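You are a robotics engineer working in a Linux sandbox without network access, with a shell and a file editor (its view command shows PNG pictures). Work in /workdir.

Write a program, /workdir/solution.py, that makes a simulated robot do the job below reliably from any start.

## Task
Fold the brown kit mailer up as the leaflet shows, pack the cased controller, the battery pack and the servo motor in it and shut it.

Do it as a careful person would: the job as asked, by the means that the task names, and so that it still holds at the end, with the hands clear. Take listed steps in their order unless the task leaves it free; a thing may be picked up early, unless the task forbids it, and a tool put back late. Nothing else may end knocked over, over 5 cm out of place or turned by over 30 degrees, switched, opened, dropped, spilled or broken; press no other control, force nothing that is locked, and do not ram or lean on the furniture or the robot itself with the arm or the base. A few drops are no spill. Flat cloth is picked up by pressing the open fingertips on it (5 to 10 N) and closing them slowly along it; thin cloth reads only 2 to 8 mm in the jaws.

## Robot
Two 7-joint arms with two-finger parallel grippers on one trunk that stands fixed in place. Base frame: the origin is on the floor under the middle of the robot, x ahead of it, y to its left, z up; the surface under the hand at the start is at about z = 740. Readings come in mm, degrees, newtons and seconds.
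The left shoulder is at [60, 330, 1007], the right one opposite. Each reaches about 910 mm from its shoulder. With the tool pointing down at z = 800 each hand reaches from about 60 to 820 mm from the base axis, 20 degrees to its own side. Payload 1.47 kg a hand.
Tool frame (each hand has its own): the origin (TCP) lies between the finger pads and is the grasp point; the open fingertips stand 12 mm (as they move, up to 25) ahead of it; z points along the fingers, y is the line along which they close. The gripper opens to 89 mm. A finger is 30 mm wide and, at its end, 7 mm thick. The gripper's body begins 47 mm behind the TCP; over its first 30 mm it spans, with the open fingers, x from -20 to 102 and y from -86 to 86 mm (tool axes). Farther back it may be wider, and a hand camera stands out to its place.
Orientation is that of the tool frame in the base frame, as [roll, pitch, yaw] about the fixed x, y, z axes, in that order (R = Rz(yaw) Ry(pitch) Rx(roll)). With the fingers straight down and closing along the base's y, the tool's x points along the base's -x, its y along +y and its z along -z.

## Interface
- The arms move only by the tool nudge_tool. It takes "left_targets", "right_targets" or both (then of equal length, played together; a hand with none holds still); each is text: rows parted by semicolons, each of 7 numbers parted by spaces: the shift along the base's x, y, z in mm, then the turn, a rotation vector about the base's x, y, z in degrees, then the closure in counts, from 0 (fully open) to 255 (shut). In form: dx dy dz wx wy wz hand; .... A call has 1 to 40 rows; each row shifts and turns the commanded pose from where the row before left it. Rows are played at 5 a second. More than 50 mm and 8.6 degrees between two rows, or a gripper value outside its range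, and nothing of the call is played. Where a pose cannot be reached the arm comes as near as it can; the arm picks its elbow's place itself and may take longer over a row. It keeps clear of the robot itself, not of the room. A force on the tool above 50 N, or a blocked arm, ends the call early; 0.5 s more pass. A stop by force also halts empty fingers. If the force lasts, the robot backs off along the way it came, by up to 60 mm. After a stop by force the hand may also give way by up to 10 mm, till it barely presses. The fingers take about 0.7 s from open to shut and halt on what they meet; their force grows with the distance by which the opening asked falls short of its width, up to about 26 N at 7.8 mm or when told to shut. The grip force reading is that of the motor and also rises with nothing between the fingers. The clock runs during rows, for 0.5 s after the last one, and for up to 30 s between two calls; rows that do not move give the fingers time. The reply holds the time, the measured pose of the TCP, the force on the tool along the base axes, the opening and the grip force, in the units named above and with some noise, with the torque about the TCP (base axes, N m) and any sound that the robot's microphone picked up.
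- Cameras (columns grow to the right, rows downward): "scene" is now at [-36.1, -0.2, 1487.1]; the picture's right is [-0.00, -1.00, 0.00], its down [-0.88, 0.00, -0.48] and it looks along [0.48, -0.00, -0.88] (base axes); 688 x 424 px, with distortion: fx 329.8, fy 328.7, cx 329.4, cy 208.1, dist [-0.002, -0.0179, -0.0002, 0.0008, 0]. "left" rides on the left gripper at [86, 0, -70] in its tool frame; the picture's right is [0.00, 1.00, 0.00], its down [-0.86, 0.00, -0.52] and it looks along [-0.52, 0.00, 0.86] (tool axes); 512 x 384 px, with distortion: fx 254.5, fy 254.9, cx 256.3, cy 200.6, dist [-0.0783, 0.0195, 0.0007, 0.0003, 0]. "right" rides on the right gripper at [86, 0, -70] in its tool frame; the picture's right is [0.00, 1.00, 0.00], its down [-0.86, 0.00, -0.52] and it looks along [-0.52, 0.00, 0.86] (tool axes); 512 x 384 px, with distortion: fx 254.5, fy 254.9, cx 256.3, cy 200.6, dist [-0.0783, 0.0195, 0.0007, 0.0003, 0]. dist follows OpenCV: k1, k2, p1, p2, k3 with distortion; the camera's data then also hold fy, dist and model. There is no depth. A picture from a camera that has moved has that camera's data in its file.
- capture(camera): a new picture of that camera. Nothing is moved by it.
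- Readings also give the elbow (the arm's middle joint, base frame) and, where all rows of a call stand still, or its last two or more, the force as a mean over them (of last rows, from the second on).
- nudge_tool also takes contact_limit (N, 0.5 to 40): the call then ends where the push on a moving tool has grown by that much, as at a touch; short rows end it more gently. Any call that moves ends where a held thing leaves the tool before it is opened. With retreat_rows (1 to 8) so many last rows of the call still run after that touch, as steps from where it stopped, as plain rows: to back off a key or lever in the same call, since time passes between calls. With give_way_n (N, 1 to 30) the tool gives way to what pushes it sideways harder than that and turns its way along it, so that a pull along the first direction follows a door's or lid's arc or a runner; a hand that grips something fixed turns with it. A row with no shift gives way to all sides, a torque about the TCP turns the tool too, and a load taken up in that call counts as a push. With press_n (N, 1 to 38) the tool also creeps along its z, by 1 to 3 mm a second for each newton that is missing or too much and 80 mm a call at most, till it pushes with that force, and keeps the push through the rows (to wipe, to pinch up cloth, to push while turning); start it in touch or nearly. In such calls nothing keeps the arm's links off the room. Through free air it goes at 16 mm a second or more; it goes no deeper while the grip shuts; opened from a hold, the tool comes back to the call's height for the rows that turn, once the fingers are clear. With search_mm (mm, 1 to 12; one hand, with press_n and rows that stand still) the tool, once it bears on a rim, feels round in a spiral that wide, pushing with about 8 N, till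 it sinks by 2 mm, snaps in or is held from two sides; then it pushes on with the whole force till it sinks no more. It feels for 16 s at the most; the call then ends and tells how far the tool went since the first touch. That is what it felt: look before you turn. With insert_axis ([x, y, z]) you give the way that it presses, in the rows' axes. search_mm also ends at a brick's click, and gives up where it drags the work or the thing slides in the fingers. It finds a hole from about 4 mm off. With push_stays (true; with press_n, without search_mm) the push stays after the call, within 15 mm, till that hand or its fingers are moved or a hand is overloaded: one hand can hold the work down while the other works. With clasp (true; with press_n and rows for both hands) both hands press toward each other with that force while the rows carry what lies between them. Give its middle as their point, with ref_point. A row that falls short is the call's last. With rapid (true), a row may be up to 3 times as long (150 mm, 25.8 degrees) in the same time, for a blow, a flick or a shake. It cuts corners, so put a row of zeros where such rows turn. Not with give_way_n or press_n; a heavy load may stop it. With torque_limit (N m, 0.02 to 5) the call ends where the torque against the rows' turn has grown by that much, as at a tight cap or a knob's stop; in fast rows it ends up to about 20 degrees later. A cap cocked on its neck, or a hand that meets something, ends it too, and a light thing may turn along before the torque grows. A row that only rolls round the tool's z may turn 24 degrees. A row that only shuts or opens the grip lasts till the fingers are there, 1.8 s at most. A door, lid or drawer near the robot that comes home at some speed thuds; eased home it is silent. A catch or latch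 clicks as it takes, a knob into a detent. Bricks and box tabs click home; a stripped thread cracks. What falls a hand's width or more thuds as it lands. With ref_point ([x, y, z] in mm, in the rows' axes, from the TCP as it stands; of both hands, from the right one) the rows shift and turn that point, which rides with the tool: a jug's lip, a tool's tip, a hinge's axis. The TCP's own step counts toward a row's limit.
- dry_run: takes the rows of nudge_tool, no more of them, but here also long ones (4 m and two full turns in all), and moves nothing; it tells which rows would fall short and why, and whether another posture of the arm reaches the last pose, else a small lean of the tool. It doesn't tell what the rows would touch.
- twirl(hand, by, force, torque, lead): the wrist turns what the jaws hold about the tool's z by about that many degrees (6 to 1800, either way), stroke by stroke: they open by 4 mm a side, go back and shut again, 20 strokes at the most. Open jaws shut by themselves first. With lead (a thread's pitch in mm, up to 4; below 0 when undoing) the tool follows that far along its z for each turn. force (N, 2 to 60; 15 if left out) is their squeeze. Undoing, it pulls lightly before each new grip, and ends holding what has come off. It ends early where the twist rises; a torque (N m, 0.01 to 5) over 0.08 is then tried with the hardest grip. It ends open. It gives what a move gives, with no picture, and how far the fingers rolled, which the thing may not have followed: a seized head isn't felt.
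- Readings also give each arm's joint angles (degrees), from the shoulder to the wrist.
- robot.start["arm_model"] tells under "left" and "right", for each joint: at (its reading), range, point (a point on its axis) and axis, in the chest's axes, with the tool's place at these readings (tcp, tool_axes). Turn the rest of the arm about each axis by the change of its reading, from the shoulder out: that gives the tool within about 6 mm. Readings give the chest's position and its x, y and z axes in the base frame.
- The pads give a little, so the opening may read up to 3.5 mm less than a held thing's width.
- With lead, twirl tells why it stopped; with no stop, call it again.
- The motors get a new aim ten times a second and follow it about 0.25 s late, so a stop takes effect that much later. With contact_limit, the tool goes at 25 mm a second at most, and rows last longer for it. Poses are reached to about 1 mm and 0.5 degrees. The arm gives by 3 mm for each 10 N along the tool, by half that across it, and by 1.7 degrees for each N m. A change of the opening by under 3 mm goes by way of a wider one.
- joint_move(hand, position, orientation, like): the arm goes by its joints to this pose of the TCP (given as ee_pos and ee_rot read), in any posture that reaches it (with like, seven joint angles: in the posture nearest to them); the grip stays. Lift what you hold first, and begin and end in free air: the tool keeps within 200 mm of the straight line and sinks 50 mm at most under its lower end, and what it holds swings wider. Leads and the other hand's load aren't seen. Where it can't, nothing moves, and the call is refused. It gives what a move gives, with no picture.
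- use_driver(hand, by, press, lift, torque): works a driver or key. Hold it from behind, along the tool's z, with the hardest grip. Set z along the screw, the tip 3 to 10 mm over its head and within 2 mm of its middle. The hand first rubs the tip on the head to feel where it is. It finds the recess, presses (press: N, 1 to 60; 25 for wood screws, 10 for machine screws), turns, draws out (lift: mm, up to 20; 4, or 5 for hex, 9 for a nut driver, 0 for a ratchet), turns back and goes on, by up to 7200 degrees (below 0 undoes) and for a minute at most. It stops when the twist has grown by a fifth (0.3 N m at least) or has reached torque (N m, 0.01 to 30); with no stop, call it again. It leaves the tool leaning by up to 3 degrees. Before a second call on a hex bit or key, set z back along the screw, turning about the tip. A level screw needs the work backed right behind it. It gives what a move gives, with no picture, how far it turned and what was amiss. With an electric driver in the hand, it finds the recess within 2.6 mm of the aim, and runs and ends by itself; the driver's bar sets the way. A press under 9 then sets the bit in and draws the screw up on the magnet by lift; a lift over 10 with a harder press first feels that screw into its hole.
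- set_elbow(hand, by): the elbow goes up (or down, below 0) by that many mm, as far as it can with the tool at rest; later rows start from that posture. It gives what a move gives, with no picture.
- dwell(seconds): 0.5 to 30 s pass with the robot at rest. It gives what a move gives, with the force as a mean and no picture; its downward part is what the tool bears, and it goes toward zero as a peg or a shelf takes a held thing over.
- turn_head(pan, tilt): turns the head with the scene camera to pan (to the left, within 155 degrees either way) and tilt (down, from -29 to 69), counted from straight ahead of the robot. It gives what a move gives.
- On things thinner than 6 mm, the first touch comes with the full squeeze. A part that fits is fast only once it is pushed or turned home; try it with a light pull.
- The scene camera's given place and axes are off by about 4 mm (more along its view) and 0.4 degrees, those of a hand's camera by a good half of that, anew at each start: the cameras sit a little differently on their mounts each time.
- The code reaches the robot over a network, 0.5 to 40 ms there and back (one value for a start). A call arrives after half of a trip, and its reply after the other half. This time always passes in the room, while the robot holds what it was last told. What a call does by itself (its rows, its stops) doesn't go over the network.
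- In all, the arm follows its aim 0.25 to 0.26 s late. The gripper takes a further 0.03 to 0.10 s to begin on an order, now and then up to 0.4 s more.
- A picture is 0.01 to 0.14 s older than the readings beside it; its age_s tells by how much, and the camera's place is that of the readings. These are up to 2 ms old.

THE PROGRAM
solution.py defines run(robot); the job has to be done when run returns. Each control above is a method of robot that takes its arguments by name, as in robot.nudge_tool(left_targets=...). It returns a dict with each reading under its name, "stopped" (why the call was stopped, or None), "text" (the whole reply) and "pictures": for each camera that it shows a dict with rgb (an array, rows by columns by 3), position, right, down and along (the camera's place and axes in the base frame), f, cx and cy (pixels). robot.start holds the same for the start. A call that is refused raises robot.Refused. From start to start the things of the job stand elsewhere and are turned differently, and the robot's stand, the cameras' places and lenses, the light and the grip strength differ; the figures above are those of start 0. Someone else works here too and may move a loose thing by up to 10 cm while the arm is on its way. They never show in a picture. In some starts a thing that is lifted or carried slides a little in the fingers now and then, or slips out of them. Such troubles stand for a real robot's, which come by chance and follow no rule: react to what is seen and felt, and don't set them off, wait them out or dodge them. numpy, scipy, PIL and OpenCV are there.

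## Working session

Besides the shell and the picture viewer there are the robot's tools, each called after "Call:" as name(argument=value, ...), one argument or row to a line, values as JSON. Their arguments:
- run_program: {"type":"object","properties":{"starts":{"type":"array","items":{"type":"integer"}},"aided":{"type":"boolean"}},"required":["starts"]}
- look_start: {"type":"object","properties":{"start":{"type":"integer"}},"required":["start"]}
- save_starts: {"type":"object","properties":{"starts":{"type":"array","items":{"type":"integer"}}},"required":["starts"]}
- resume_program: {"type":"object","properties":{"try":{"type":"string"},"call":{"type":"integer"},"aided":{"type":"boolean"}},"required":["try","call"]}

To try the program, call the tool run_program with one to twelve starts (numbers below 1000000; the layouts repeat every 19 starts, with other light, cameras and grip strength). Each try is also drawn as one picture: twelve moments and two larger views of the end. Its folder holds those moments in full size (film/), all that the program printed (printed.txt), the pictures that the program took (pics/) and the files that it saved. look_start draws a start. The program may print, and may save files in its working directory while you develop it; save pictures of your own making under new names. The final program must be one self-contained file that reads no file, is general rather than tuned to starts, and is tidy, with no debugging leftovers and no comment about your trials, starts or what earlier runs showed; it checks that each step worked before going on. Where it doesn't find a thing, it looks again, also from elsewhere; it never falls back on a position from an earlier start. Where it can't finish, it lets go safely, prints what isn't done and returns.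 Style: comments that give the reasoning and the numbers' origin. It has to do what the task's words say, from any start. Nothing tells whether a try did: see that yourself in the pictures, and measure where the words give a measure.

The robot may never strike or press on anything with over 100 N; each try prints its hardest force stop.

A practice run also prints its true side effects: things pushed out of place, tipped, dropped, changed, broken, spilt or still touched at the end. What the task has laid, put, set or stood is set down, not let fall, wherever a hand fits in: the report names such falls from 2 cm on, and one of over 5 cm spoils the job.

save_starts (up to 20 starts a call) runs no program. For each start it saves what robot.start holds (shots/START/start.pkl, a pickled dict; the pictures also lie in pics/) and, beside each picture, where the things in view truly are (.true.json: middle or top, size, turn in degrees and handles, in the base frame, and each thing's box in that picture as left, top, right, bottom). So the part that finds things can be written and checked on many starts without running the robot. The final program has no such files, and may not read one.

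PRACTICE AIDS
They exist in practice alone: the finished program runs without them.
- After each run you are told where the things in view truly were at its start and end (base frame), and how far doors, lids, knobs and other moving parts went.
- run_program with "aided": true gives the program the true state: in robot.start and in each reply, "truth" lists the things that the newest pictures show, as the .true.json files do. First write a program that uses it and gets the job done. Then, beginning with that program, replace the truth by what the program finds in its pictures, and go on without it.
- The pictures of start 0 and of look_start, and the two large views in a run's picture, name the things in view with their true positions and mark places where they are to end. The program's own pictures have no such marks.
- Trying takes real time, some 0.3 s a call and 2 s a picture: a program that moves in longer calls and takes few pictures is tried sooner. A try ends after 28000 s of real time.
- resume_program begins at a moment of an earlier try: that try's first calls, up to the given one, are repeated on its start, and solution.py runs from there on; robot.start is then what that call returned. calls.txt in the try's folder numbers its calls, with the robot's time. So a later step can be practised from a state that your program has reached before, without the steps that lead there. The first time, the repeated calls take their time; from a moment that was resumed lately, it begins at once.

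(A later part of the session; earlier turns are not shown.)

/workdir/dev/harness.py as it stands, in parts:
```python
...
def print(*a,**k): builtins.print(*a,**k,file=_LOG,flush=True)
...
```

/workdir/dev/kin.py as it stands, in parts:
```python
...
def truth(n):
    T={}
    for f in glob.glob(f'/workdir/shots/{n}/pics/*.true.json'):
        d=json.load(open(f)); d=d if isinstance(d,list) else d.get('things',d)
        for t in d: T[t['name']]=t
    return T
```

```bash
cd /workdir && tail -n +6 runs/028*/log.txt
```

```text
8 t24 catch_edge l(-90 26 2) F(-3.9 -0.3 3.2) w61.2  
9 t28 lift_edge l(-84 28 33) F(-9.2 1.8 0.7) w61.6 F=5 B=8 lo=1 box(442 66 750 y-11 t9) 
10 t32 lift_edge l(-63 27 89) F(-7.7 1.9 2.5) w61.6 F=8 B=26 box(448 65 767 y-11 t27) 
11 t36 front_wall l(-63 27 89) F(-8.1 2.2 2.8) w61.6  
12 t39 front_wall l(-129 26 9) F(-0.5 -0.8 -0.1) F=0 B=6 box(442 66 747 y-11 t6) 
13 t41 front_wall l(-129 26 7) F(-7.3 -1.6 0.7) F=-1 
14 t45 lift_edge l(-122 27 42) F(-7.5 -0.3 1.4) F=2 B=17 lo=2 box(445 66 758 y-11 t17) 
15 t49 lift_edge l(-92 27 100) F(-5.1 0.5 2.0) F=6 B=36 box(453 64 775 y-11 t36) 
16 t52 front_wall l(-91 27 100) F(-5.4 0.5 2.3)  
17 t54 trace l(-81 25 97) F(-3.8 -0.8 1.6) B=41 box(456 64 779 y-11 t41) 
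18 t55 trace l(-69 25 98) F(-3.4 -0.3 0.9) F=5 B=45 box(459 63 782 y-11 t46) 
19 t57 trace l(-49 25 92) F(-5.0 1.1 5.5) F=43 B=37 box(454 64 776 y-11 t37) 
20 t60 trace l(-51 25 56) F(-7.8 -1.1 4.4) F=86 B=21 box(446 66 762 y-11 t21) 
21 t62 front_wall l(-30 25 33) F(-11.4 0.5 6.2) F=139 B=7 lfe=-5 rfe=-5 box(443 66 749 y-11 t7) 
22 t70 front_wall l(-25 26 21) F(-13.6 0.1 6.9) F=146 B=-0 lfe=-22 rfe=-22 lo=1 box(444 67 741 y-11 t0) 
23 t76 front_wall l(-91 26 122) F(0.6 0.3 0.0) F=86 B=6 lfe=-7 box(444 67 747 y-11 t6) 
24 t79 let_go r(115 20 84) F(-0.3 -0.3 0.6) B=6 rfe=-7 box(441 65 748 y-11 t6) 
25 snap scene F=86 B=6 lid=0 tk=-0 lfe=-7 rfe=-7 lbe=0 rbe=0 lo=1 lw=0 rw=0 box(441 65 748 y-11 t6)
26 t85 back_wall r(244 -128 60) F(-0.1 0.3 -1.1) l(-10 10 123) F(-0.1 -0.1 0.9)  
27 t87 hold_down l(-9 10 10) F(1.2 0.7 0.1) box(441 65 744 y-11 t3) 
28 t90 hold_down l(-7 8 5) F(-5.6 1.5 16.4) w82.3 box(443 64 741 y-11 t0) 
29 t92 back_wall r(254 -88 5) F(-0.0 0.6 1.8) B=7 box(444 64 741 y-10 t0) stopped in row 11 (left hand): the force on the tool passed its limit 
({hand: path}, step, rest, **options)
           ~~~~~~~~~~~~~~^^^^^^^^^^^^^^^^^^^^^^^^^^^^^^^^^^^^^
  File "solution.py", line 283, in _move_both
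    try: return _mb(s,paths,*a,**k)
                ~~~^^^^^^^^^^^^^^^^
  File "solution.py", line 149, in move_both
    raise Trouble(stopped or "a pose is out of reach")
<run_path>.Trouble: stopped in row 11 (left hand): the force on the tool passed its limit at 50 N (the readings are from after the stop); the commanded pose is now the measured one

30 snap scene F=85 B=7 lid=-0 tk=-0 lfe=-7 rfe=-7 lbe=0 rbe=0 lo=0 ro=0 rw=0 box(444 64 741 y-10 t0)
```

```bash
cd /workdir; ls; ls dev runs; cat dev/core.py
```

```text
dev
pics
runs
shots
solution.py
start0
dev:
core.py
e1.py
e2.py
e2_backlift.py
e3.py
e4.py
e5.py
e6.py
e7.py
fake.py
harness.py
kin.py
lib0.py
lib1.py
mk.sh
mont.py
stages.py

runs:
002_start0
003_start1
004_start1
005_start1
006_start1
007_start1
008_start1
009_start1
010_start1
011_start1
012_start1
013_start1
014_start1
015_start1
016_start1
017_start1
018_start1
019_start1
020_start1
021_start1
022_start1
023_start7
024_start7
025_start7
026_start7
027_start7
028_start7
import cv2
import numpy as np
from scipy.spatial.transform import Rotation

LEFT, RIGHT = 1, -1
NAME = {LEFT: "left", RIGHT: "right"}
CARD = 2.9


def vec(*values):
    return np.array(values, float)


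def sin(degrees):
    return np.sin(np.radians(degrees))


def cos(degrees):
    return np.cos(np.radians(degrees))


def turn(x=0.0, y=0.0, z=0.0):
    """Matrix of a rotation vector given in degrees."""
    return Rotation.from_rotvec([x, y, z], degrees=True).as_matrix()


def pose(x, y, z, cam, lean=(0, 0), gap=0, side=LEFT):
    """A hand's pose: the point between its fingertips, the azimuth on which its camera
    stands out, the lean of its body toward +x and +y, and the opening.
    With side=RIGHT the pose is mirrored in the plane y = 0."""
    return vec(x, side * y, z, side * cam, lean[0], side * lean[1], gap)


def shifted(p, x=0.0, y=0.0, z=0.0, gap=None):
    q = p + vec(x, y, z, 0, 0, 0, 0)
    if gap is not None:
        q[6] = gap
    return q


def attitude(p):
    return turn(-p[5], p[4]) @ turn(z=p[3]) @ np.diag([1.0, -1.0, -1.0])


def tip_ahead(gap):
    """The fingers ride on 55 mm links: their tips are 12 mm (open) to 24.5 mm ahead of the TCP."""
    return np.sqrt(55.0 ** 2 - (gap / 2 - 9.0) ** 2) - 29.9


class Frame:
    """A level frame on the table, given in the robot's base frame."""

    def __init__(self, x, y, z, yaw):
        self.origin, self.yaw, self.axes = vec(x, y, z), yaw, turn(z=yaw)

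    def to_base(self, p):
        return np.r_[self.origin + self.axes @ p[:3], p[3] + self.yaw, self.axes[:2, :2] @ p[4:6], p[6]]

    def from_base(self, p):
        return np.r_[(p[:3] - self.origin) @ self.axes, p[3] - self.yaw, p[4:6] @ self.axes[:2, :2], p[6]]


class Trouble(Exception):
    """A step did not work."""


class Arms:
    """Moves the fingertips along paths given in self.frame."""

    def __init__(self, robot):
        self.robot, self.reading = robot, robot.start
        self.frame = Frame(0, 0, 740, 0)
        self.aim = {}
        for hand in NAME:
            self.aim[hand] = self._measured(hand, min(self.opening(hand), 89))

    def opening(self, hand):
        return self.reading[NAME[hand] + "_gripper_width"]

    def _base_force(self, hand):
        name = NAME[hand]
        return np.array(self.reading.get(name + "_mean force", self.reading[name + "_ft_force"]))

    def force(self, hand):
        return self._base_force(hand) @ self.frame.axes

    @staticmethod
    def _unwrapped(hand, p):
        # The last joint cannot pass the azimuth at which the camera points back along the
        # forearm, some 145 degrees to the hand's own side, so azimuths are counted from there.
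        p[3] = hand * ((hand * p[3] - 145) % 360 + 145)
        return p

    def _measured(self, hand, gap, unloaded=True):
        axes = Rotation.from_euler("xyz", self.reading[NAME[hand] + "_ee_rot"], degrees=True).as_matrix()
        tip = self.reading[NAME[hand] + "_ee_pos"] + axes[:, 2] * tip_ahead(gap)
        if unloaded:
            # The arm gives 0.3 mm/N along the tool and half that across it.
            tip = tip - axes @ (self._base_force(hand) @ axes * vec(0.15, 0.15, 0.3))
        up = -axes[:, 2]
        level = max(np.hypot(up[0], up[1]), 1e-9)
        lean = up[:2] / level * np.degrees(np.arctan2(level, up[2]))
        cam = turn(lean[1], -lean[0]) @ axes[:, 0]
        return self._unwrapped(hand, np.r_[tip, np.degrees(np.arctan2(cam[1], cam[0])), lean, gap])

    def at(self, hand):
        """The pose that the hand was last told to take."""
        return self.frame.from_base(self.aim[hand])

    def tip(self, hand):
        """Where the fingertips really are."""
        return self.frame.from_base(self._measured(hand, self.opening(hand), unloaded=False))[:3]

    def _rows(self, paths, step):
        rows = {hand: [] for hand in paths}
        for i in range(max(map(len, paths.values()))):
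            legs = {hand: (self.aim[hand], self._unwrapped(hand, self.frame.to_base(path[min(i, len(path) - 1)])))
                    for hand, path in paths.items()}
            count = max(max(np.linalg.norm(b[:3] - a[:3]) / step, np.linalg.norm(b[3:6] - a[3:6]) / 7.5)
                        for a, b in legs.values())
            for hand, (a, b) in legs.items():
                way = np.linspace(a, b, max(int(np.ceil(count - 1e-6)), 1) + 1)
                for p, q in zip(way, way[1:]):
                    before, after = attitude(p), attitude(q)
                    shift = q[:3] - after[:, 2] * tip_ahead(q[6]) - p[:3] + before[:, 2] * tip_ahead(p[6])
                    spin = Rotation.from_matrix(after @ before.T).as_rotvec(degrees=True)
                    rows[hand].append([*shift, *spin, round(255 * (1 - q[6] / 89))])
                self.aim[hand] = b
        return rows

    def move_both(self, paths, step=28, rest=0, **options):
        """Plays a path (a pose or a list of poses) for each hand, at most `step` mm a row,
        then `rest` still rows. Returns whether a contact_limit ended it."""
        rows = self._rows({hand: np.atleast_2d(path) for hand, path in paths.items()}, step)
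        for own in rows.values():
            own += [[0] * 6 + own[-1][6:]] * rest
        for first in range(0, len(own), 40):
            targets = {NAME[hand] + "_targets": ";".join("%.3f %.3f %.3f %.3f %.3f %.3f %d" % tuple(row)
                                                         for row in own[first:first + 40])
                       for hand, own in rows.items()}
            self.reading = self.robot.nudge_tool(**targets, **options)
            stopped, short = self.reading["stopped"], "out of reach" in self.reading["text"]
            if stopped or short or "press_n" in options:
                for hand, own in rows.items():
                    gap = 89 * (1 - own[first:first + 40][-1][6] / 255)
                    now = self._measured(hand, gap)
                    self.aim[hand] = now if stopped or short else np.r_[now[:3], self.aim[hand][3:]]
            if short or (stopped and "contact_limit" not in options):
                raise Trouble(stopped or "a pose is out of reach")
            if stopped:
                return True
        return False

    def move(self, hand, path, step=28, rest=0, **options):
        return self.move_both({hand: path}, step, rest, **options)

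    def press(self, hand, newtons, along=(0, 0, -1), path=None, step=28, rest=6):
        """Pushes with a set force, standing still or along a short path."""
        axis = self.frame.axes @ along / np.linalg.norm(along)
        self.move(hand, self.at(hand) if path is None else path, step, rest,
                  press_n=newtons, insert_axis=axis.tolist())

    def unwind(self, hand):
        """Brings an arm to its plain posture: elbow up and the last joint in mid range."""
        self.reading = self.robot.joint_move(hand=NAME[hand], position=[420, hand * 300, 1020],
                                             orientation=[180, 0, 0], like=[5, -20, 0, 128, 0, 72, 5])
        self.aim[hand] = self._measured(hand, self.aim[hand][6])
```

```bash
cd /workdir; cat dev/stages.py; cat dev/harness.py; cat dev/mk.sh
```

```text
HALF_X, HALF_Y, WALL = 56.5, 103.3, 64.5


def home(side, cam):
    return pose(-20, 270, 200, cam, side=side)


def rise(a, hand, z):
    p = a.at(hand)
    if p[2] < z:
        a.move(hand, shifted(p, z=z - p[2]))


def hold_down(a, hand, p, newtons=20, above=90):
    """p: pose with z = 0"""
    axes = attitude(p)
    z = CARD + 15 * abs(axes[2, 0]) + (p[6] / 2 + 7) * abs(axes[2, 1])
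    a.move(hand, [shifted(p, z=above), shifted(p, z=z + 12), shifted(p, z=z + 2)], rest=1)
    a.press(hand, newtons, axes[:, 2] + vec(0, 0, -1), rest=8)


def catch_edge(a, hand, p, inward):
    """p: pose (z = 0) in which the outer finger's pad touches the edge"""
    p = shifted(p, *(-3 * inward))
    a.move(hand, [shifted(p, z=60), shifted(p, z=15), shifted(p, z=5)], rest=1)
    a.press(hand, 2, rest=6)
    a.press(hand, 2, path=shifted(a.at(hand), *(6 * inward)), step=1, rest=2)


def let_go(a, hand, z=60):
    p = a.at(hand)
    a.move(hand, [shifted(p, z=2, gap=min(p[6] + 8, 89)), shifted(p, *(-z * attitude(p)[:, 2]), gap=min(p[6] + 8, 89))], step=12)


def lift_edge(a, hand, inward, radius, start, end, newtons):
    """Follows an edge along its arc while pushing it toward the hinge."""
    angles = start + np.r_[0, 0, 0, 0, 0, 0.2, 0.4, 0.8, 1.5, np.linspace(2.5, end - start, int((end - start) * radius / 230))]
    for part in (angles[:17], angles[16:]):
        p, t0 = a.at(hand), part[0]
        path = [shifted(p, *(radius * (cos(t0) - cos(t)) * inward + vec(0, 0, radius * (sin(t) - sin(t0))))) for t in part[1:]]
        a.press(hand, newtons, inward - vec(0, 0, 0.8 * sin(t0)), path, rest=2)


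def front_wall(a, s):
    """s: the hand that holds"""
    h = -s
    a.move_both({s: pose(80, 120, 220, 0, (22, 0), 70, s), h: pose(-91, 160, 220, -90, (-3, 0), 60, h)})
    hold_down(a, s, pose(82, 20 * h, 0, 0, (22, 0), 70), 24)
    catch_edge(a, h, pose(-91, 26, 0, -90, (-3, 0), 60, h), vec(1, 0, 0))
    lift_edge(a, h, vec(1, 0, 0), 177.5, 0, 30, 10)
    a.move(h, a.at(h), rest=15)

    def blade(x, z):
        return pose(x - 7, 26, z, -90, (-8, 0), side=h)
    a.move(h, [shifted(a.at(h), -25, 0, -30), shifted(a.at(h), -55, 0, -35), blade(-135, 45), blade(-125, 7)], step=12)
    a.press(h, 8, (1, 0, 0))
    lift_edge(a, h, vec(1, 0, 0), 177.5, 6, 38, 8)
    a.move(h, a.at(h), rest=10)
    trace(a, h, [blade(-74, 96), blade(-62, 96), blade(-43, 88), [blade(-45, 70), blade(-43, 55)]], step=4)

    def on_wall(t, r):
        return blade(-HALF_X - r * cos(t) - 1.5 * sin(t), 1.5 + r * sin(t) - 1.5 * cos(t))
    a.move(h, [on_wall(120, 53), on_wall(135, 51), on_wall(142, 49)], step=5)
    a.press(h, 14, vec(0.45, 0, -0.9), rest=39)
    a.move(h, [on_wall(t, 50) for t in (135, 120, 105, 90, 75)] + [blade(-88, 55), blade(-88, 120)], step=8)
    let_go(a, s, 100)


def back_wall(a, s):
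    """s: the hand that lifts"""
    h = -s
    scoop = (-150, (-25, 43))

    def behind(t, r, y, cam, lean, off=7):
        return pose(HALF_X + r * cos(t) + 9 * sin(t), y, 1.5 + r * sin(t) - off * cos(t), cam, lean, 0, s)
    a.move_both({s: [pose(170, 140, 130, 0, (10, 10), 0, s), pose(245, 125, 70, *scoop, 0, s)],
                 h: [a.at(h), pose(-15, 10, 120, 0, (-10, 0), 80, h)]})
    hold_down(a, h, pose(-15, 10, 0, 0, (-10, 0), 80, h))
    locate(a, False)
    a.move(s, [pose(252, 108, 9, *scoop, 0, s), pose(255, 80, 9, *scoop, 0, s)], step=10, rest=2)
    snap(a, 'scene', NAME[s])
    trace(a, s, [behind(14, 197, 76, *scoop), behind(30, 197, 72, *scoop), behind(45, 197, 70, *scoop), behind(60, 197, 68, *scoop)], step=12)
    a.move(s, [behind(t, 197, 68, *scoop) for t in (45, 33, 22)], step=15)
    let_go(a, h, 100)
    a.move(h, pose(-10, 205, 110, 65, (0, 0), 80, h))
    hold_down(a, h, pose(-5, 205, 0, 65, (0, 0), 80, h), 24)
    locate(a, False)
    trace(a, s, [[behind(t, 197, 66, *scoop) for t in (35, 50, 65)], behind(80, 197, 55, -130, (-12, 40)), behind(95, 200, 40, -110, (0, 25)), behind(110, 200, 15, -90, (8, 10)),
                 behind(125, 190, -20, -90, (10, 0), 3), behind(127, 120, -30, -90, (10, 0), 3), behind(132, 70, -30, -90, (10, 0), 3), behind(140, 56, -30, -90, (10, 0), 3)], step=12)
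    snap(a)
    a.press(s, 14, vec(-0.45, 0, -0.9), rest=39)
    trace(a, s, [behind(t, r, -30, -90, (10, 0), 3) for t, r in ((130, 62), (122, 120), (118, 205), (100, 210), (85, 210), (72, 210))], step=12)
    snap(a)
import builtins, traceback
np.set_printoptions(precision=1,suppress=True,linewidth=200)
_LOG=open('log.txt','w')
def print(*a,**k): builtins.print(*a,**k,file=_LOG,flush=True)
SH={'front wall':'F','back wall':'B','lid':'lid','tuck flap':'tk','left front ear':'lfe','right front ear':'rfe','left back ear':'lbe','right back ear':'rbe','left outer wall':'lo','left wall top':'lt','left inner wall':'li','right outer wall':'ro','right wall top':'rt','right inner wall':'ri','left lid wing':'lw','right lid wing':'rw'}
_prev={}; _J=open('joints.txt','w')
def angles(r,full=False):
    T={t['name']:t for t in r.get('truth',[])}; o=[]
    for k,v in SH.items():
        t=T.get('brown kit mailer '+k)
        if t and (abs(t['now']-_prev.get(v,0))>.7 or full): o.append('%s=%.0f'%(v,t['now'])); _prev[v]=t['now']
    m=T.get('brown kit mailer')
    if m:
        s='box(%d %d %d y%.0f t%s)'%(*m['centre'],m['yaw']+90,m['tilt'])
        if s!=_prev.get('box') or full: o.append(s)
        _prev['box']=s
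    return ' '.join(o)
def f3(v,n=0): return '('+' '.join('%.*f'%(n,x) for x in v)+')'
_mb=Arms.move_both
def _move_both(s,paths,*a,**k):
    try: return _mb(s,paths,*a,**k)
    finally:
        fr=[f for f in traceback.extract_stack()[:-1] if f.name not in('move','press','move_both')][-1]
        r=s.reading
        x=[l[:200] for l in r['text'].split('\n') if any(w in l for w in('reach','sound','click','heard','thud'))]
        print('%d t%.0f %s'%(s.robot.n,r['t'],fr.name[:10]),*['%s%s F%s'%(NAME[h][0],f3(s.tip(h)),f3(s.force(h),1))+(' w%.1f'%s.opening(h) if abs(s.opening(h)-s.aim[h][6])>1 else '') for h in paths],angles(r),(r['stopped'] or '')[:70],*x)
Arms.move_both=_move_both
class Counted:
    def __init__(s,r,n): s.r=r; s.n=n; s.start=r.start; s.Refused=r.Refused
    def __getattr__(s,k):
        def f(**kw):
            s.n+=1; r=getattr(s.r,k)(**kw)
            if 'left_joint angles' in r: builtins.print(s.n,*r['left_joint angles'],*r['right_joint angles'],file=_J,flush=True)
            return r
        return f
def snap(a,*cams):
    for c in cams or ('scene',): r=a.robot.capture(camera=c); print('%d snap'%a.robot.n,c,angles(r,True))
    return r
def locate(a,new=True):
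    r=snap(a) if new else a.reading
    T={t['name']:t for t in r['truth']}; m=T['brown kit mailer']
    a.frame=Frame(*m['centre'][:2],740,(m['yaw']+180)%180-90)
    return T
def trace(a,hand,path,step=28,rest=2,**k):
    for p in path: a.move(hand,p,step,rest,**k)
#!/bin/bash
# usage: mk.sh first_call_number "python statements" [extra file]
cd /workdir; cat dev/core.py dev/stages.py dev/harness.py $3 > solution.py
cat >> solution.py <<E2
def run(robot):
    a=Arms(Counted(robot,$1))
    try:
        $2
    except Exception: print(traceback.format_exc()[-500:]); snap(a)
E2
```

```bash
cd /workdir; cat dev/kin.py; cat dev/fake.py; cat dev/mont.py; ls runs/028* ; ls start0/pics
```

```text
import numpy as np,pickle
from scipy.spatial.transform import Rotation as Rot
np.set_printoptions(precision=1,suppress=True,linewidth=200)
M=pickle.load(open('/workdir/shots/1/start.pkl','rb'))['arm_model']
CH=np.array([0,0,1007.])
def fk(h,q):
    m=M[h]; R=np.eye(3); t=np.zeros(3); P=[];A=[]
    for i in range(7):
        p=np.array(m['point'][i]); a=np.array(m['axis'][i]); P.append(R@p+t+CH); A.append(R@a)
        r=Rot.from_rotvec(a*np.radians(q[i]-m['at'][i])).as_matrix()
        t=t+R@(p-r@p); R=R@r
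    return R@m['tcp']+t+CH, R@np.array(m['tool_axes']).T, np.array(P), np.array(A)
def ik(h,q,p,R,j3=None,n=60):
    q=np.array(q,float); rg=np.array(M[h]['range'])
    for _ in range(n):
        t,r,P,A=fk(h,q)
        e=np.r_[(p-t)/300,Rot.from_matrix(R@r.T).as_rotvec()]
        J=np.r_[np.cross(A,t-P).T/300,A.T]
        if j3 is not None: J=np.r_[J,[[0,0,1,0,0,0,0]]]; e=np.r_[e,np.radians(j3-q[2])]
        if np.abs(e).max()<1e-4: break
        d=J.T@np.linalg.solve(J@J.T+1e-4*np.eye(len(e)),e); d*=min(1,.3/np.abs(d).max())
        q=q+np.degrees(d); q[:6]=np.clip(q[:6],rg[:6,0],rg[:6,1])
    return q,np.abs(e).max()

def tip_ahead(g): return np.sqrt(55.0**2-(g/2-9.0)**2)-29.9
def spheres(h,q,gap):
    """rough sphere model: centre, radius, part"""
    t,R,P,A=fk(h,q); o=[]
    def seg(a,b,r,n,name):
        for u in np.linspace(0,1,n): o.append((a+(b-a)*u,r,name))
    f=A[4]*np.sign(A[4]@(P[4]-P[3]))
    seg(P[0]-[0,0,267],P[0],70,4,'base'); seg(P[1],P[2],65,5,'upper'); seg(P[3],P[4]-f*190,58,5,'elbow')
    seg(P[4]-f*190,P[4],45,8,'fore'); seg(P[4]-A[5]*25,P[4]+A[5]*25,45,3,'wr5')
    z=R[:,2]; seg(P[6]-z*115,P[6],43,6,'wr6'); seg(P[6],t-z*100,42,3,'body')
    for y in(-25,0,25): o.append((t+R@[0,y,-68],24,'palm'))
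    for s in(-1,1):
        ta=tip_ahead(gap); o.append((t+R@[0,s*(gap/2+21),ta-61],15,'knuckle')); o.append((t+R@[0,s*(gap/2+8),ta-42],12,'finger')); o.append((t+R@[0,s*(gap/2+2),ta-12],12,'finger'))
    o.append((t+R@[-46,0,-100],17,'plug')); o.append((t+R@[-46,0,-125],17,'plug'))
    o.append((t+R@[84,0,-72],28,'cam')); o.append((t+R@[50,0,-90],15,'cam'))
    return np.array([x[0] for x in o]),np.array([x[1] for x in o],float),[x[2] for x in o]
def clearance(ql,qr,gl,gr):
    a,ra,na=spheres('left',ql,gl); b,rb,nb=spheres('right',qr,gr)
    D=np.linalg.norm(a[:,None]-b[None],axis=2)-ra[:,None]-rb[None]
    i,j=np.unravel_index(D.argmin(),D.shape); return D[i,j],na[i],nb[j]
class Fake:
    Refused=Exception
    def __init__(s,n):
        st=pickle.load(open(f'/workdir/shots/{n}/start.pkl','rb'))
        s.q={h:np.array(st[h+'_joint angles'],float) for h in M}; s.g={h:89 for h in M}
        s.T={h:fk(h,s.q[h])[:2] for h in M}; s.start=s.read(); s.log=[]; s.tag=''
    def read(s):
        r=dict(t=0,stopped=None,text='')
        for h in M: r.update({h+'_ee_pos':s.T[h][0],h+'_ee_rot':Rot.from_matrix(s.T[h][1]).as_euler('xyz',degrees=True),h+'_ft_force':[0,0,0],h+'_gripper_width':s.g[h],h+'_joint angles':s.q[h],h+'_finger_force':0})
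        return r
    def joint_move(s,hand,position,orientation,like):
        s.T[hand]=(np.array(position,float),Rot.from_euler('xyz',orientation,degrees=True).as_matrix()); s.q[hand]=ik(hand,like,*s.T[hand])[0]; return s.read()
    def dwell(s,seconds): return s.read()
    def nudge_tool(s,**k):
        rows={h:np.array([r.split() for r in k[h+'_targets'].split(';')],float) for h in M if h+'_targets' in k}
        n=len(next(iter(rows.values()))); acc=0
        for i in range(n):
            for h,r in rows.items():
                assert np.linalg.norm(r[i,:3])<=50 and (np.linalg.norm(r[i,3:6])<=8.6 or abs(r[i,3:6]@s.T[h][1][:,2])>.999*np.linalg.norm(r[i,3:6])),r[i]
                s.T[h]=(s.T[h][0]+r[i,:3],Rot.from_rotvec(r[i,3:6],degrees=True).as_matrix()@s.T[h][1]); s.g[h]=89*(1-r[i,6]/255)
                acc+=np.linalg.norm(r[i,:3])+2*np.linalg.norm(r[i,3:6])
            if acc<35 and (i<n-1 or acc==0): continue
            acc=0; e=0
            for h in rows:
                s.q[h],e1=ik(h,s.q[h],*s.T[h],n=12); e=max(e,e1)
            s.log.append((s.tag,e,*clearance(s.q['left'],s.q['right'],s.g['left'],s.g['right']),s.q['left'].copy(),s.q['right'].copy()))
        return s.read()
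import json,glob
def truth(n):
    T={}
    for f in glob.glob(f'/workdir/shots/{n}/pics/*.true.json'):
        d=json.load(open(f)); d=d if isinstance(d,list) else d.get('things',d)
        for t in d: T[t['name']]=t
    return T
import sys,traceback; sys.path.insert(0,'/workdir/dev')
from kin import *
exec(open('/workdir/dev/core.py').read()); exec(open('/workdir/dev/stages.py').read())
def snap(*a): pass
def locate(*a): pass
def trace(a,hand,path,step=28,rest=2,**k):
    for p in path: a.move(hand,p,step)
_mb=Arms.move_both
def mb(s,*a,**k):
    fr=[f for f in traceback.extract_stack()[:-1] if f.filename=='<string>' and f.name not in('move','press','move_both','<module>')]
    s.robot.tag='%s:%d'%(fr[0].name,fr[0].lineno) if fr else ''
    return _mb(s,*a,**k)
Arms.move_both=mb
for n in eval(sys.argv[1]):
    m=truth(n)['brown kit mailer']; yaw=(m['yaw']+180)%180-90
    f=Fake(n); a=Arms(f); a.frame=Frame(*m['centre'][:2],740,yaw); a.unwind(1); a.unwind(-1); s=1 if yaw>0 else -1
    exec(sys.argv[2])
    L=f.log; c=min(L,key=lambda x:x[2]); e=max(L,key=lambda x:x[1]); j=max(L,key=lambda x:max(abs(x[5][6]),abs(x[6][6])))
    Q=np.array([x[5] for x in L]+[x[6] for x in L])
    print(n,a.frame.origin[:2],a.frame.yaw,'clear %.0f %s-%s %s'%(c[2],c[3],c[4],c[0]),'| J7 %.0f %s'%(max(abs(j[5][6]),abs(j[6][6])),j[0]),'| J4 %.0f..%.0f J6 %.0f..%.0f J5 %.0f J2 %.0f'%(Q[:,3].min(),Q[:,3].max(),Q[:,5].min(),Q[:,5].max(),abs(Q[:,4]).max(),Q[:,1].max()),'| IK %.3f %s'%(e[1],e[0]) if e[1]>2e-3 else '')
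#!/usr/bin/env python3
# usage: mont.py out cols scale files...   (hand pictures are turned by 180 deg)
import cv2,numpy as np,sys,os
out,cols,sc=sys.argv[1],int(sys.argv[2]),float(sys.argv[3]); ims=[]
for f in sys.argv[4:]:
    a=cv2.imread(f)
    if 'left' in os.path.basename(f) or 'right' in os.path.basename(f): a=a[::-1,::-1]
    a=cv2.resize(a,None,fx=sc,fy=sc,interpolation=cv2.INTER_CUBIC if sc>1 else cv2.INTER_AREA)
    a=(255*(a/255.)**0.75).astype('uint8')
    cv2.putText(a,os.path.basename(f)[:-4],(3,14),0,0.5,(0,255,255),1); ims.append(a)
H=max(a.shape[0] for a in ims); W=max(a.shape[1] for a in ims)
ims=[cv2.copyMakeBorder(a,0,H-a.shape[0],0,W-a.shape[1],0) for a in ims]
while len(ims)%cols: ims.append(ims[0]*0)
cv2.imwrite(out,np.vstack([np.hstack(ims[i:i+cols]) for i in range(0,len(ims),cols)]))
calls.txt
film
film.png
joints.txt
log.txt
pics
printed.txt
solution.py
000_left.json
000_left.png
000_right.json
000_right.png
000_scene.json
000_scene.png
```

View /workdir/start0/pics/000_scene.png

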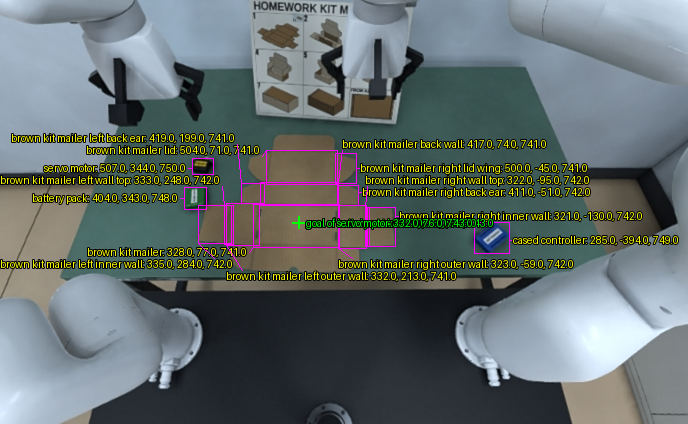

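View /workdir/runs/028_start7/film.png

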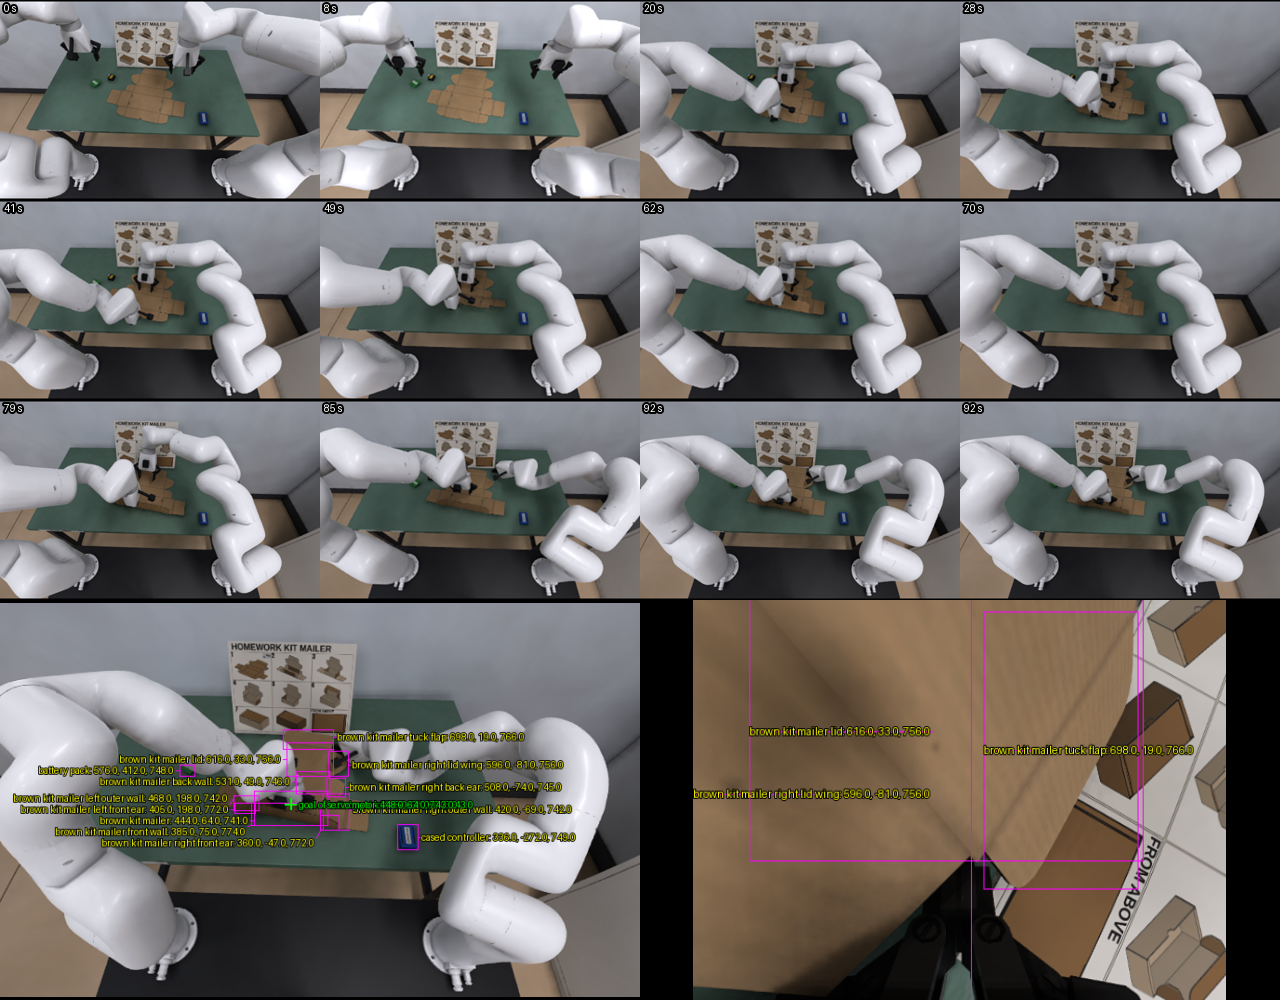

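```bash
cd /workdir; cat runs/028_start7/log.txt | cut -c1-220; cat runs/028_start7/printed.txt | head -50; python3 -c "
import json
for t in json.load(open('shots/7/pics/000_scene.true.json')): print(t)
" | cut -c1-400
```

```text
3 t12 front_wall r(79 -120 220) F(0.0 0.0 1.1) l(-90 161 220) F(-0.9 0.4 -0.6) box(438 65 741 y-11 t0) 
4 t14 hold_down r(82 20 9) F(0.2 1.2 0.3)  
5 t17 hold_down r(82 22 7) F(-3.5 -5.9 21.2) w72.3 box(439 66 742 y-11 t0) 
6 t20 catch_edge l(-95 26 5) F(0.0 0.0 0.1)  
7 t22 catch_edge l(-95 26 2) F(0.0 0.3 1.3)  
8 t24 catch_edge l(-90 26 2) F(-3.9 -0.3 3.2) w61.2  
9 t28 lift_edge l(-84 28 33) F(-9.2 1.8 0.7) w61.6 F=5 B=8 lo=1 box(442 66 750 y-11 t9) 
10 t32 lift_edge l(-63 27 89) F(-7.7 1.9 2.5) w61.6 F=8 B=26 box(448 65 767 y-11 t27) 
11 t36 front_wall l(-63 27 89) F(-8.1 2.2 2.8) w61.6  
12 t39 front_wall l(-129 26 9) F(-0.5 -0.8 -0.1) F=0 B=6 box(442 66 747 y-11 t6) 
13 t41 front_wall l(-129 26 7) F(-7.3 -1.6 0.7) F=-1 
14 t45 lift_edge l(-122 27 42) F(-7.5 -0.3 1.4) F=2 B=17 lo=2 box(445 66 758 y-11 t17) 
15 t49 lift_edge l(-92 27 100) F(-5.1 0.5 2.0) F=6 B=36 box(453 64 775 y-11 t36) 
16 t52 front_wall l(-91 27 100) F(-5.4 0.5 2.3)  
17 t54 trace l(-81 25 97) F(-3.8 -0.8 1.6) B=41 box(456 64 779 y-11 t41) 
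18 t55 trace l(-69 25 98) F(-3.4 -0.3 0.9) F=5 B=45 box(459 63 782 y-11 t46) 
19 t57 trace l(-49 25 92) F(-5.0 1.1 5.5) F=43 B=37 box(454 64 776 y-11 t37) 
20 t60 trace l(-51 25 56) F(-7.8 -1.1 4.4) F=86 B=21 box(446 66 762 y-11 t21) 
21 t62 front_wall l(-30 25 33) F(-11.4 0.5 6.2) F=139 B=7 lfe=-5 rfe=-5 box(443 66 749 y-11 t7) 
22 t70 front_wall l(-25 26 21) F(-13.6 0.1 6.9) F=146 B=-0 lfe=-22 rfe=-22 lo=1 box(444 67 741 y-11 t0) 
23 t76 front_wall l(-91 26 122) F(0.6 0.3 0.0) F=86 B=6 lfe=-7 box(444 67 747 y-11 t6) 
24 t79 let_go r(115 20 84) F(-0.3 -0.3 0.6) B=6 rfe=-7 box(441 65 748 y-11 t6) 
25 snap scene F=86 B=6 lid=0 tk=-0 lfe=-7 rfe=-7 lbe=0 rbe=0 lo=1 lw=0 rw=0 box(441 65 748 y-11 t6)
26 t85 back_wall r(244 -128 60) F(-0.1 0.3 -1.1) l(-10 10 123) F(-0.1 -0.1 0.9)  
27 t87 hold_down l(-9 10 10) F(1.2 0.7 0.1) box(441 65 744 y-11 t3) 
28 t90 hold_down l(-7 8 5) F(-5.6 1.5 16.4) w82.3 box(443 64 741 y-11 t0) 
29 t92 back_wall r(254 -88 5) F(-0.0 0.6 1.8) B=7 box(444 64 741 y-10 t0) stopped in row 11 (left hand): the force on the tool passed its limit 
({hand: path}, step, rest, **options)
           ~~~~~~~~~~~~~~^^^^^^^^^^^^^^^^^^^^^^^^^^^^^^^^^^^^^
  File "solution.py", line 283, in _move_both
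    try: return _mb(s,paths,*a,**k)
                ~~~^^^^^^^^^^^^^^^^
  File "solution.py", line 149, in move_both
    raise Trouble(stopped or "a pose is out of reach")
<run_path>.Trouble: stopped in row 11 (left hand): the force on the tool passed its limit at 50 N (the readings are from after the stop); the commanded pose is now the measured one

30 snap scene F=85 B=7 lid=-0 tk=-0 lfe=-7 rfe=-7 lbe=0 rbe=0 lo=0 ro=0 rw=0 box(444 64 741 y-10 t0)
time_s
things
```

```bash
cd /workdir; python3 -c "
import json
d=json.load(open('shots/7/pics/000_scene.true.json'))
for t in d['things']: print(t)
" | cut -c1-330 | head -8
cat > dev/top.py <<'E'
import sys; sys.path.insert(0,'/workdir/dev')
from kin import *; import cv2
ims=[]
for n in range(19):
    st=pickle.load(open(f'/workdir/shots/{n}/start.pkl','rb')); p=st['pictures']['scene']
    xs=np.arange(1000,100,-4.); ys=np.arange(640,-640,-4.)
    P=np.stack([*np.meshgrid(xs,ys,indexing='ij'),np.full((len(xs),len(ys)),742.)],-1)-p['position']
    z=P@p['along']; u=P@p['right']/z*p['f']+p['cx']; v=P@p['down']/z*p['f']+p['cy']
    im=cv2.remap(np.ascontiguousarray(p['rgb'][...,::-1]),u.astype('f4'),v.astype('f4'),1)
    im=(255*(im/255.)**.7).astype('u1')
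    T=truth(n); m=T['brown kit mailer']
    for k,c in(('cased controller',(255,0,0)),('battery pack',(0,255,0)),('servo motor',(0,255,255))):
        if k in T: q=T[k]['centre']; cv2.circle(im,(int((640-q[1])/4),int((1000-q[0])/4)),11,c,1)
    cv2.drawMarker(im,(160,150),(0,0,255),0,10)
    cv2.putText(im,'%d (%d,%d) %d'%(n,*m['centre'][:2],(m['yaw']+180)%180-90),(3,14),0,.5,(0,0,255),1); ims.append(im)
ims.append(ims[0]*0)
cv2.imwrite('/workdir/pics/tops.png',np.vstack([np.hstack(ims[i:i+4]) for i in range(0,20,4)]))
E
python3 dev/top.py
```

```text
{'name': 'brown kit mailer', 'centre': [438.0, 65.0, 741.0], 'size': [206.0, 113.0, 3.0], 'yaw': -101.0, 'tilt': 0, 'foot_top_z': [740.0, 743.0], 'box': [272, 195, 352, 241]}
{'name': 'cased controller', 'centre': [336.0, -272.0, 749.0], 'size': [72.0, 46.0, 18.0], 'yaw': -2.0, 'tilt': 0, 'foot_top_z': [740.0, 758.0], 'box': [427, 238, 449, 265]}
{'name': 'brown kit mailer inside', 'top': [442.0, 65.0, 743.0], 'size': [162.0, 86.0], 'yaw': -101.0}
{'name': 'battery pack', 'centre': [576.0, 412.0, 748.0], 'size': [56.0, 52.0, 17.0], 'yaw': -126.0, 'tilt': 0, 'foot_top_z': [740.0, 757.0], 'box': [193, 166, 217, 186]}
{'name': 'servo motor', 'centre': [629.0, 313.0, 750.0], 'size': [54.0, 43.0, 20.0], 'yaw': -18.0, 'tilt': 0, 'foot_top_z': [740.0, 760.0], 'box': [231, 156, 249, 171]}
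{'name': 'brown kit mailer right wall top', 'centre': [406.0, -103.0, 741.0], 'moves': 'turns', 'axis': [-0.98, 0.19, 0.0], 'pivot': [407.0, -100.0, 741.0], 'now': 0.0, 'shut_open': [90.0, 0.0], 'box': [368, 213, 376, 245]}
{'name': 'brown kit mailer right inner wall', 'centre': [400.0, -138.0, 741.0], 'handles': [[395.0, -162.0, 741.0]], 'moves': 'turns', 'axis': [-0.98, 0.19, 0.0], 'pivot': [406.0, -107.0, 741.0], 'now': 0.0, 'shut_open': [90.0, 0.0], 'box': [371, 213, 398, 249]}
{'name': 'brown kit mailer right outer wall', 'centre': [413.0, -68.0, 741.0], 'moves': 'turns', 'axis': [-0.98, 0.19, 0.0], 'pivot': [419.0, -36.0, 741.0], 'now': -0.0, 'shut_open': [90.0, 0.0], 'box': [344, 207, 374, 246]}
```

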